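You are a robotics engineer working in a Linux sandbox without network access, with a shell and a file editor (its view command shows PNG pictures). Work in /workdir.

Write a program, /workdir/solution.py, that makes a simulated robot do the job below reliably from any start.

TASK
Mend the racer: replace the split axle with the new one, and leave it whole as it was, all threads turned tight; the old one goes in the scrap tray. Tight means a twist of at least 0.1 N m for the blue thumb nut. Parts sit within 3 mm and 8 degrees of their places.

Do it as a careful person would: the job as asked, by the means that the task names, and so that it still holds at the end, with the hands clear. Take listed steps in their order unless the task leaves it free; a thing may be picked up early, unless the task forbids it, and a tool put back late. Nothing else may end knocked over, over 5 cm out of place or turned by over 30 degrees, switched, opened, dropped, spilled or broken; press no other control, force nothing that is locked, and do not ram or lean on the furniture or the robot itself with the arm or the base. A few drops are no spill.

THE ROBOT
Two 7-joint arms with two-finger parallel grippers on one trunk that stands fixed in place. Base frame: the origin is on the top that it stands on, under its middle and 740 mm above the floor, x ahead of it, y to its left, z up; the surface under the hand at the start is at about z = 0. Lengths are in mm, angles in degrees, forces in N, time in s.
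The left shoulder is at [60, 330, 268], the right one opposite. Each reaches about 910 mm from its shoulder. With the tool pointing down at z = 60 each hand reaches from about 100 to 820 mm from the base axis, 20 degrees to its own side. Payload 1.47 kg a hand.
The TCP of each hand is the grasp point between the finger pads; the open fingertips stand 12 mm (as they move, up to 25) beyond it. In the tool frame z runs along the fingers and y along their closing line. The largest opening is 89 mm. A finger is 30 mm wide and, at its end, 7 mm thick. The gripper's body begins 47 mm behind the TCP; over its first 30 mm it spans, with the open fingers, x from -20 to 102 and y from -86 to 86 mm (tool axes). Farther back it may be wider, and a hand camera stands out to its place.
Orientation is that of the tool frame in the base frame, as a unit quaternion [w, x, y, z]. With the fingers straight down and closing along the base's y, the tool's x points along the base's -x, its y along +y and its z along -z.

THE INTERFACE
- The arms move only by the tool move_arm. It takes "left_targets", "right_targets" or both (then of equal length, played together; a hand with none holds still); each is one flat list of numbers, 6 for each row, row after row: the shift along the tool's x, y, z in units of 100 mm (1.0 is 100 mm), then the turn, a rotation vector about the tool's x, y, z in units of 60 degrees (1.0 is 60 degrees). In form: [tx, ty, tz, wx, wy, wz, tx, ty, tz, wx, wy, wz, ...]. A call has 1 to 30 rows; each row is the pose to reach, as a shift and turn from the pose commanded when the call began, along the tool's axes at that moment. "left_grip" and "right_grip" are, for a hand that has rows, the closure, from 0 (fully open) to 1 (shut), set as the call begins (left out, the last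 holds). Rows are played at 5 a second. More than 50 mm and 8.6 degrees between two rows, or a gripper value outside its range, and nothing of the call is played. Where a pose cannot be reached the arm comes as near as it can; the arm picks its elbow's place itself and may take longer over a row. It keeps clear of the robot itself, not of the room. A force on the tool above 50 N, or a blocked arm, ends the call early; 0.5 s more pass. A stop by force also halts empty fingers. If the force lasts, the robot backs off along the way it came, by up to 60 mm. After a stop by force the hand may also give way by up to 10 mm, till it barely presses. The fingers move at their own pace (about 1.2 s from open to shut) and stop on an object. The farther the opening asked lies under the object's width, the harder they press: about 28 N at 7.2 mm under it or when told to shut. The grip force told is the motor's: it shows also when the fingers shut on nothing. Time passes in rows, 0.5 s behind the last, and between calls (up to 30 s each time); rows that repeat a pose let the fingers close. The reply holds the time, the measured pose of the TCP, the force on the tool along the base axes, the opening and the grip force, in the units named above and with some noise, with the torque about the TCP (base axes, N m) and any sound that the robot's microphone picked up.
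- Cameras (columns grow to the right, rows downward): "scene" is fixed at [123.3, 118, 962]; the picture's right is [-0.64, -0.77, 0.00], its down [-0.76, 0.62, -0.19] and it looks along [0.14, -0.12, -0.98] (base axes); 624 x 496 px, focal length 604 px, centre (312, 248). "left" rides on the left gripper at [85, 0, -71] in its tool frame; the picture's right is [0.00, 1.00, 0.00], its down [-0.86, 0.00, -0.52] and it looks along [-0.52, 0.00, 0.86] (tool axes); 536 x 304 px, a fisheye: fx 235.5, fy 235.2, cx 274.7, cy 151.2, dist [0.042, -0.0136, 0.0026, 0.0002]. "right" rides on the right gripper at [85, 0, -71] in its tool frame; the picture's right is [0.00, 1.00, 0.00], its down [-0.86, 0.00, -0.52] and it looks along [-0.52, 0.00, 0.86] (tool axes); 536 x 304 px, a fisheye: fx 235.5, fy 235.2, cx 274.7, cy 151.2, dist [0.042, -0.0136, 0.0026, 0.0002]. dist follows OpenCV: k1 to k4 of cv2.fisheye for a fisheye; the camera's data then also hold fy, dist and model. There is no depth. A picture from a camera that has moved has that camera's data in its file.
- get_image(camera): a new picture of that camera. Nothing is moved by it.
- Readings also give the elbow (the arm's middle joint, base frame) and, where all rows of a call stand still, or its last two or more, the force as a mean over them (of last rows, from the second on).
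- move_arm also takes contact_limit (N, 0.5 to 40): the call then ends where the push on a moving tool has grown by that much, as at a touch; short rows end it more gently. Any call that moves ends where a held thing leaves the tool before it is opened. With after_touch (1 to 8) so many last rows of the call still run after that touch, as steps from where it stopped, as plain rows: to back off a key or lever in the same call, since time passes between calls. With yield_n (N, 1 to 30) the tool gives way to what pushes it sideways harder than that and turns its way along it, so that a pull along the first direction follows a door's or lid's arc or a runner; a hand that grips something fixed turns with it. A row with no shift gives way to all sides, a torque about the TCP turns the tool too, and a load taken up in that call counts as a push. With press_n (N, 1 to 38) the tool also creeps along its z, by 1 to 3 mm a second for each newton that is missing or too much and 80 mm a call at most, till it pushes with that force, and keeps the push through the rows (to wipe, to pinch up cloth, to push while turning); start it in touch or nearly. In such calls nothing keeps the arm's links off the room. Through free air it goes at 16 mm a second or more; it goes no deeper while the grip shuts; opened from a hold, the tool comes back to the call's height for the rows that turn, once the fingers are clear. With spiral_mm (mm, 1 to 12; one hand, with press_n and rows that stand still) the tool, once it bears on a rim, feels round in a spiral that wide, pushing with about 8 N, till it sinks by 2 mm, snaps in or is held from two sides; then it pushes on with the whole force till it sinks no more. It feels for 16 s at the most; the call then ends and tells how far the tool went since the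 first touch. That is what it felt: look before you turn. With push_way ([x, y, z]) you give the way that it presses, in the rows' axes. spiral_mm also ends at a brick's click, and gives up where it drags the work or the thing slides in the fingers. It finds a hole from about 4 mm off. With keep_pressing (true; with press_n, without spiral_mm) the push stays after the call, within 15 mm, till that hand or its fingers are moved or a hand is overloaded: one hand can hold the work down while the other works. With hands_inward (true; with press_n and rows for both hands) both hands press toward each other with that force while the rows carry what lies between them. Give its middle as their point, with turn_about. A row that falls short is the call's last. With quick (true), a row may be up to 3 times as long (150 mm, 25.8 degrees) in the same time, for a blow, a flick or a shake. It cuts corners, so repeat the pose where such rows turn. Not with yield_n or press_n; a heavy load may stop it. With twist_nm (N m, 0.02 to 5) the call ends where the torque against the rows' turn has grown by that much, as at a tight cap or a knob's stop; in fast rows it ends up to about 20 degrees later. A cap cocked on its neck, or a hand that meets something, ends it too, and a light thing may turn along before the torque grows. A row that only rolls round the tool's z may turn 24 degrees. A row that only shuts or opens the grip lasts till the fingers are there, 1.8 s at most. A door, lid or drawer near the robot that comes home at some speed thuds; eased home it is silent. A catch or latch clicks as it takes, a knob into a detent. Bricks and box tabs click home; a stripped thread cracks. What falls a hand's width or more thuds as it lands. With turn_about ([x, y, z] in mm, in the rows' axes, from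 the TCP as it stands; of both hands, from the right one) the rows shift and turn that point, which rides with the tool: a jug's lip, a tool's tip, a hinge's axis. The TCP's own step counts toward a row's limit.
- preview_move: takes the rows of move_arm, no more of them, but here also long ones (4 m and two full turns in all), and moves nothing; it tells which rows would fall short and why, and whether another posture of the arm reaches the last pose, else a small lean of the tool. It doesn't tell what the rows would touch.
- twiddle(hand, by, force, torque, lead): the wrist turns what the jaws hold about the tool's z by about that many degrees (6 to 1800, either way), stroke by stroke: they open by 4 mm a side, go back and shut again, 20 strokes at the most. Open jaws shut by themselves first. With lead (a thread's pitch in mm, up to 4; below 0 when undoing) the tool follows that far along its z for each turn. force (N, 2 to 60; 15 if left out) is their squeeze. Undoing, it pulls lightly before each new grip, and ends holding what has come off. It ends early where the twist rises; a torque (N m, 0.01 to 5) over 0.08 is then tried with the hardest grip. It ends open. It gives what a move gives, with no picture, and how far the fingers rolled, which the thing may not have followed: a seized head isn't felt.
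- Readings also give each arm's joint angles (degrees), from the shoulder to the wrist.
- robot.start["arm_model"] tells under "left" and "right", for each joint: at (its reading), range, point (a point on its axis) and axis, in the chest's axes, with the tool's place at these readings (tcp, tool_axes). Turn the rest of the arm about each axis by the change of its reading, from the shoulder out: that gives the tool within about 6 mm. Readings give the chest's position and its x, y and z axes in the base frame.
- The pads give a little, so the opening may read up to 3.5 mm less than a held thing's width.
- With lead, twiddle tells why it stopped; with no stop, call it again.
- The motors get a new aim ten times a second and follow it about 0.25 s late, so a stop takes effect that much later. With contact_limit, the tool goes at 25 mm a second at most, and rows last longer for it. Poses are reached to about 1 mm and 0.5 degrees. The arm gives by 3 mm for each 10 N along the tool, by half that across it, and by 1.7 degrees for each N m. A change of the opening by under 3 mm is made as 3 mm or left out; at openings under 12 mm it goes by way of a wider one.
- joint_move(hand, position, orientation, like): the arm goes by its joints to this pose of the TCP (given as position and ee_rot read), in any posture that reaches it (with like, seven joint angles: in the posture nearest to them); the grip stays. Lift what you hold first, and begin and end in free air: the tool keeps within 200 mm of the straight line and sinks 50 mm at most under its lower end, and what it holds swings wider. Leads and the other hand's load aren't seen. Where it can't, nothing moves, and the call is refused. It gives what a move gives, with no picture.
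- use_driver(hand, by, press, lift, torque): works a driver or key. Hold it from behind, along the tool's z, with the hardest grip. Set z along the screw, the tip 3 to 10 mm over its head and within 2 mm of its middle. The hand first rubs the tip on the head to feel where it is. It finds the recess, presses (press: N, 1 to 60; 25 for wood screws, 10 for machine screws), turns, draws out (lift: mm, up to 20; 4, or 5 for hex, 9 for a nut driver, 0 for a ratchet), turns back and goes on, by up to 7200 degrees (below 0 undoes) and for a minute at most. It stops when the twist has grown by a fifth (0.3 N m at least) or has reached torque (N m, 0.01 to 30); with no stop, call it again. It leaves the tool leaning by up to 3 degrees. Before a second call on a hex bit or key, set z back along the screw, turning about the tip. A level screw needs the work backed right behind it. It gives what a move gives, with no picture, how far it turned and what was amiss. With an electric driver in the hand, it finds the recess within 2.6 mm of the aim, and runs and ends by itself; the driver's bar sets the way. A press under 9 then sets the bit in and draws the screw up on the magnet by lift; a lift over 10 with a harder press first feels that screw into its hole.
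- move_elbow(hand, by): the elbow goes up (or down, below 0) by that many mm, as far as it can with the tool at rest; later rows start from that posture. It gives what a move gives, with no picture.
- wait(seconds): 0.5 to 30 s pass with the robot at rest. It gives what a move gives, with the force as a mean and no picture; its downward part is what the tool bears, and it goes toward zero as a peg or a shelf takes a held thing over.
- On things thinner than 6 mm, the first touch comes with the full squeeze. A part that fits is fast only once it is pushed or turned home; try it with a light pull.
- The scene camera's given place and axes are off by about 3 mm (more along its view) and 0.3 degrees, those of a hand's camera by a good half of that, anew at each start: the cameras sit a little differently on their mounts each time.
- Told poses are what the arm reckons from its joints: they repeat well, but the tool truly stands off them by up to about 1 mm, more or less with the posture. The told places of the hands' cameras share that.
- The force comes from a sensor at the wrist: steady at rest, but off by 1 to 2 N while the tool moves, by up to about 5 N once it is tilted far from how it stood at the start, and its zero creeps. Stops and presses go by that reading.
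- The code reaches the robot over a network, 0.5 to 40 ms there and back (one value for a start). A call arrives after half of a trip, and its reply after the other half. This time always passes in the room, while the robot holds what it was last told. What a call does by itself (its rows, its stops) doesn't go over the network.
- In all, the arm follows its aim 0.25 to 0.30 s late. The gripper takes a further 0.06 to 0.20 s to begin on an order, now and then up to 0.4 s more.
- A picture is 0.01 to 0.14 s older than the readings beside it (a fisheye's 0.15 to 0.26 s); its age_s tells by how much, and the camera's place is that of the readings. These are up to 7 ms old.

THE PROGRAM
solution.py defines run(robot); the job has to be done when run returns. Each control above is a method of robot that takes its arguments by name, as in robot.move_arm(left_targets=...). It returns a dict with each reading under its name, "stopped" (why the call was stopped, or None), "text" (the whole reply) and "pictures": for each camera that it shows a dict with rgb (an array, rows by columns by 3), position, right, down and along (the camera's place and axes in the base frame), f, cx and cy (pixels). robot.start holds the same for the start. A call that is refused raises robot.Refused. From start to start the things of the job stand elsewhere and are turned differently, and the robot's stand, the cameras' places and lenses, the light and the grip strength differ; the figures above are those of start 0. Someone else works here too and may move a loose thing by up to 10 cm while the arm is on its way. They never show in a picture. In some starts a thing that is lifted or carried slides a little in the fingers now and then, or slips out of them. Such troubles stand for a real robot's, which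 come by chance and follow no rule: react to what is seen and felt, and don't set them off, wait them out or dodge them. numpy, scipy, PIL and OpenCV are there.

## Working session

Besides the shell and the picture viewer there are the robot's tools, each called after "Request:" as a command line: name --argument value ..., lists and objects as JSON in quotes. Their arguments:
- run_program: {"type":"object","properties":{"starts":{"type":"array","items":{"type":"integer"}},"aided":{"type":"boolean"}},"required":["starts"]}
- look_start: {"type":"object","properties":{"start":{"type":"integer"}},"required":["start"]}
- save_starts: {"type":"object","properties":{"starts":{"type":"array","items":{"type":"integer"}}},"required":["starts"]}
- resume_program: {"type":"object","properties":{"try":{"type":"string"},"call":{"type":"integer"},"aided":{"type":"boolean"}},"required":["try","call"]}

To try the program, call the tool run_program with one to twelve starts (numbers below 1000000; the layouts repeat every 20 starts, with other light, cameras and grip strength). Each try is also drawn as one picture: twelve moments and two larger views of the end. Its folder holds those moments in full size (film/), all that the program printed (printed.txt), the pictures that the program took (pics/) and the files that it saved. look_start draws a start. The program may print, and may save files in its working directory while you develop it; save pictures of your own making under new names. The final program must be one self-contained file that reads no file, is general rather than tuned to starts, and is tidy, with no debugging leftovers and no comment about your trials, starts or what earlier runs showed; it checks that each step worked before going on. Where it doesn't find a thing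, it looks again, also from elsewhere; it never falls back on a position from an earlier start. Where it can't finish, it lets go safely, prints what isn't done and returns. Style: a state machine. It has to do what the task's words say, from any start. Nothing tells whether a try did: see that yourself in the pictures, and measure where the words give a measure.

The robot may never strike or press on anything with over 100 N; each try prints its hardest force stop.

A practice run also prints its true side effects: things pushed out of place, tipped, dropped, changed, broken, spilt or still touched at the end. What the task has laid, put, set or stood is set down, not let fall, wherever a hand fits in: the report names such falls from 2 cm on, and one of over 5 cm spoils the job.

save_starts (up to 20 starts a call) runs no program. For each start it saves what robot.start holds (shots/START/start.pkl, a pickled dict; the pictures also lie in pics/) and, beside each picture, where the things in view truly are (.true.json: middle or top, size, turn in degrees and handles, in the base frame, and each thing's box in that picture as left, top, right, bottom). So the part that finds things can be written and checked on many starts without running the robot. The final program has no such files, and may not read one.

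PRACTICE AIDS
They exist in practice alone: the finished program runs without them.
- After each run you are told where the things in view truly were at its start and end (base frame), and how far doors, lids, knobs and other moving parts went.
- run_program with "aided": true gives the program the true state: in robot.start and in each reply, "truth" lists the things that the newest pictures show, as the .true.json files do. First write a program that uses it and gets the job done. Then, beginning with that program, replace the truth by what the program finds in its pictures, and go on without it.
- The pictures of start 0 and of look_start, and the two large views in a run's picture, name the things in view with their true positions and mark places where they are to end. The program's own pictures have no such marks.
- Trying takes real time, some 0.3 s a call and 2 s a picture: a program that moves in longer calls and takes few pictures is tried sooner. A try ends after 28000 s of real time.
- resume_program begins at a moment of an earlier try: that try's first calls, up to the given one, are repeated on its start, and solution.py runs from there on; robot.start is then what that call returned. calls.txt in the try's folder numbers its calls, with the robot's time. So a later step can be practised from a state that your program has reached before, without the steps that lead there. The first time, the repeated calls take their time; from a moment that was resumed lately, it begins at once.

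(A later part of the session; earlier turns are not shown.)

View /workdir/pics/troubles033.png

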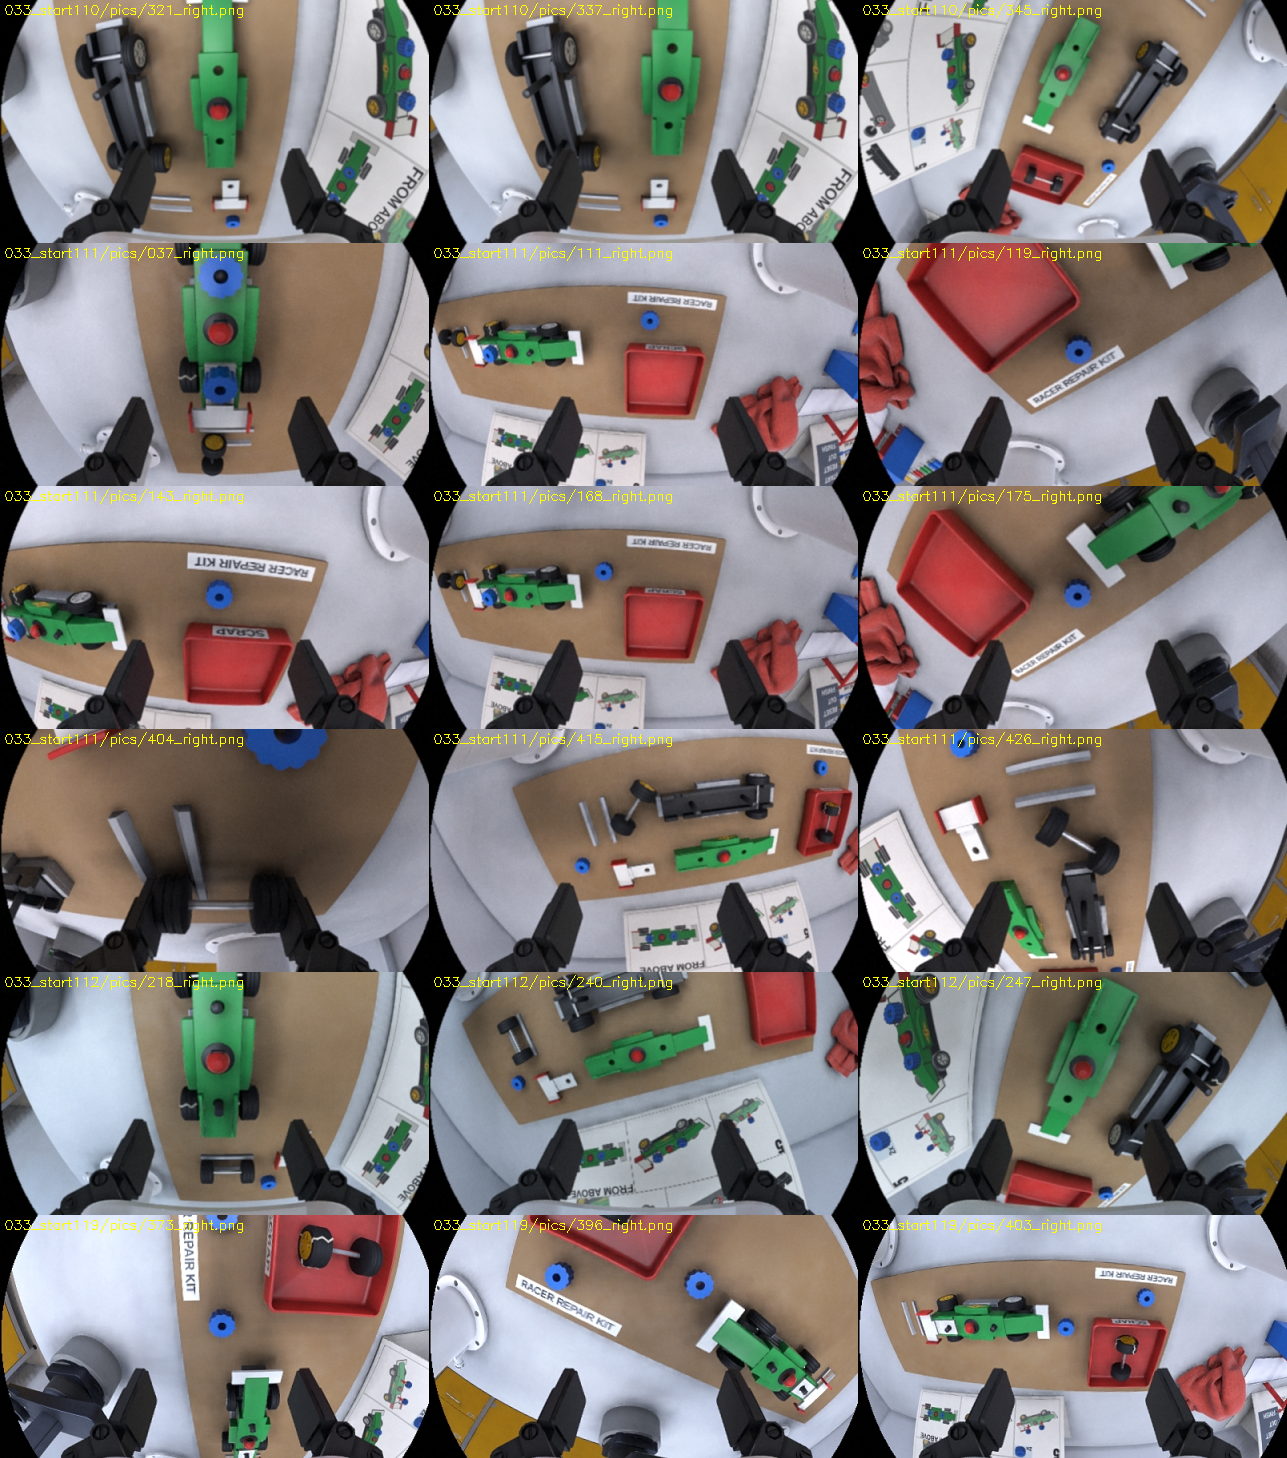

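View /workdir/runs/033_start111/film.png

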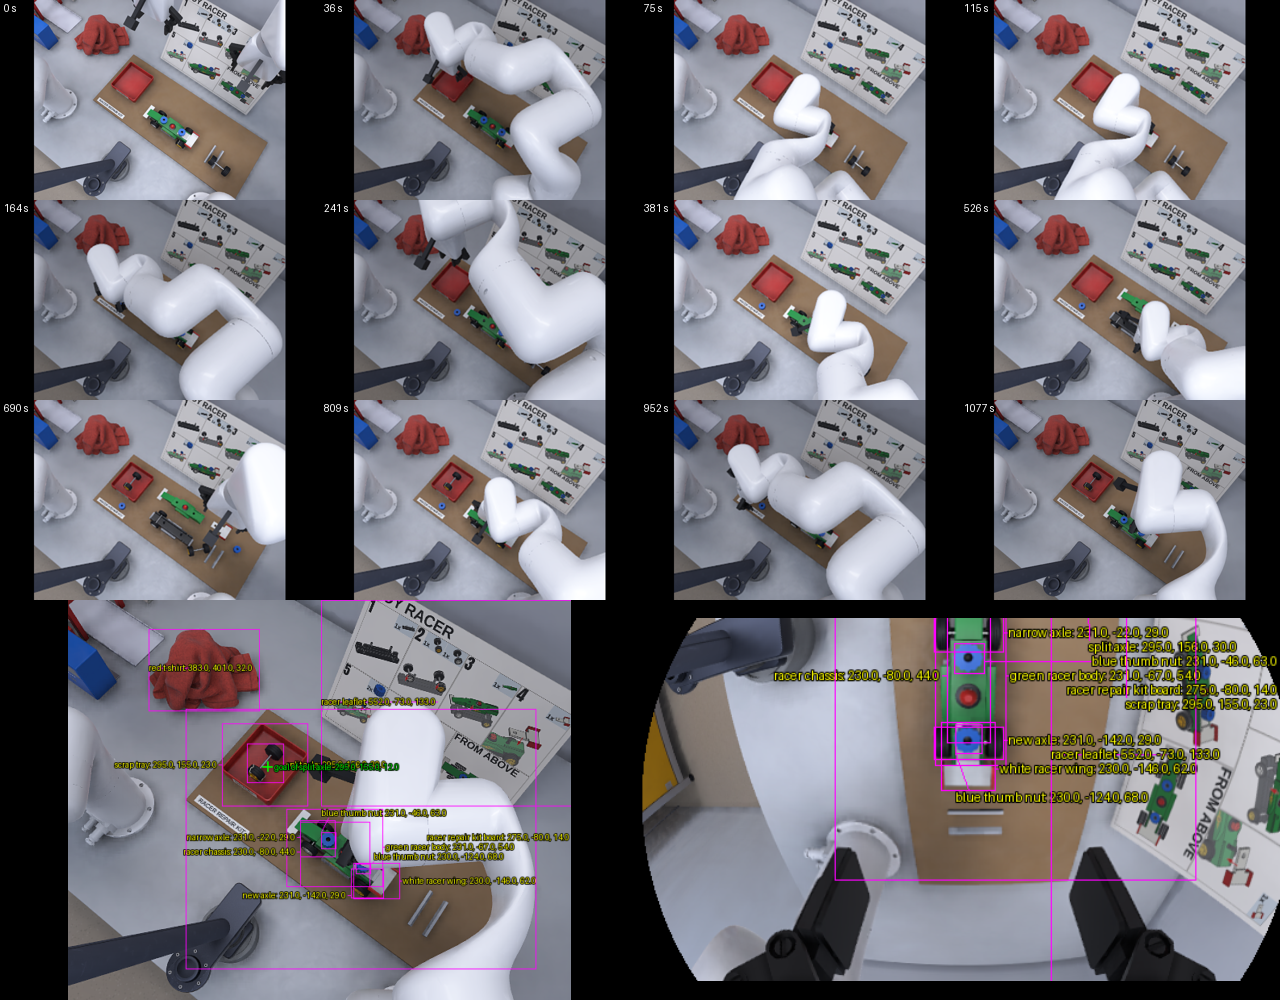

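```bash
cd /workdir && for d in runs/033_*; do cmp solution.py $d/solution.py || echo DIFF $d; done; python -m py_compile solution.py && tail -5 solution.py; grep -c "" solution.py; grep -n "open(\|pickle\|truth\|_log" solution.py
```

```text
        self.arm.move(at_height(self.arm.tool, 250))


def run(robot):
    Job(robot).run()
1541
```

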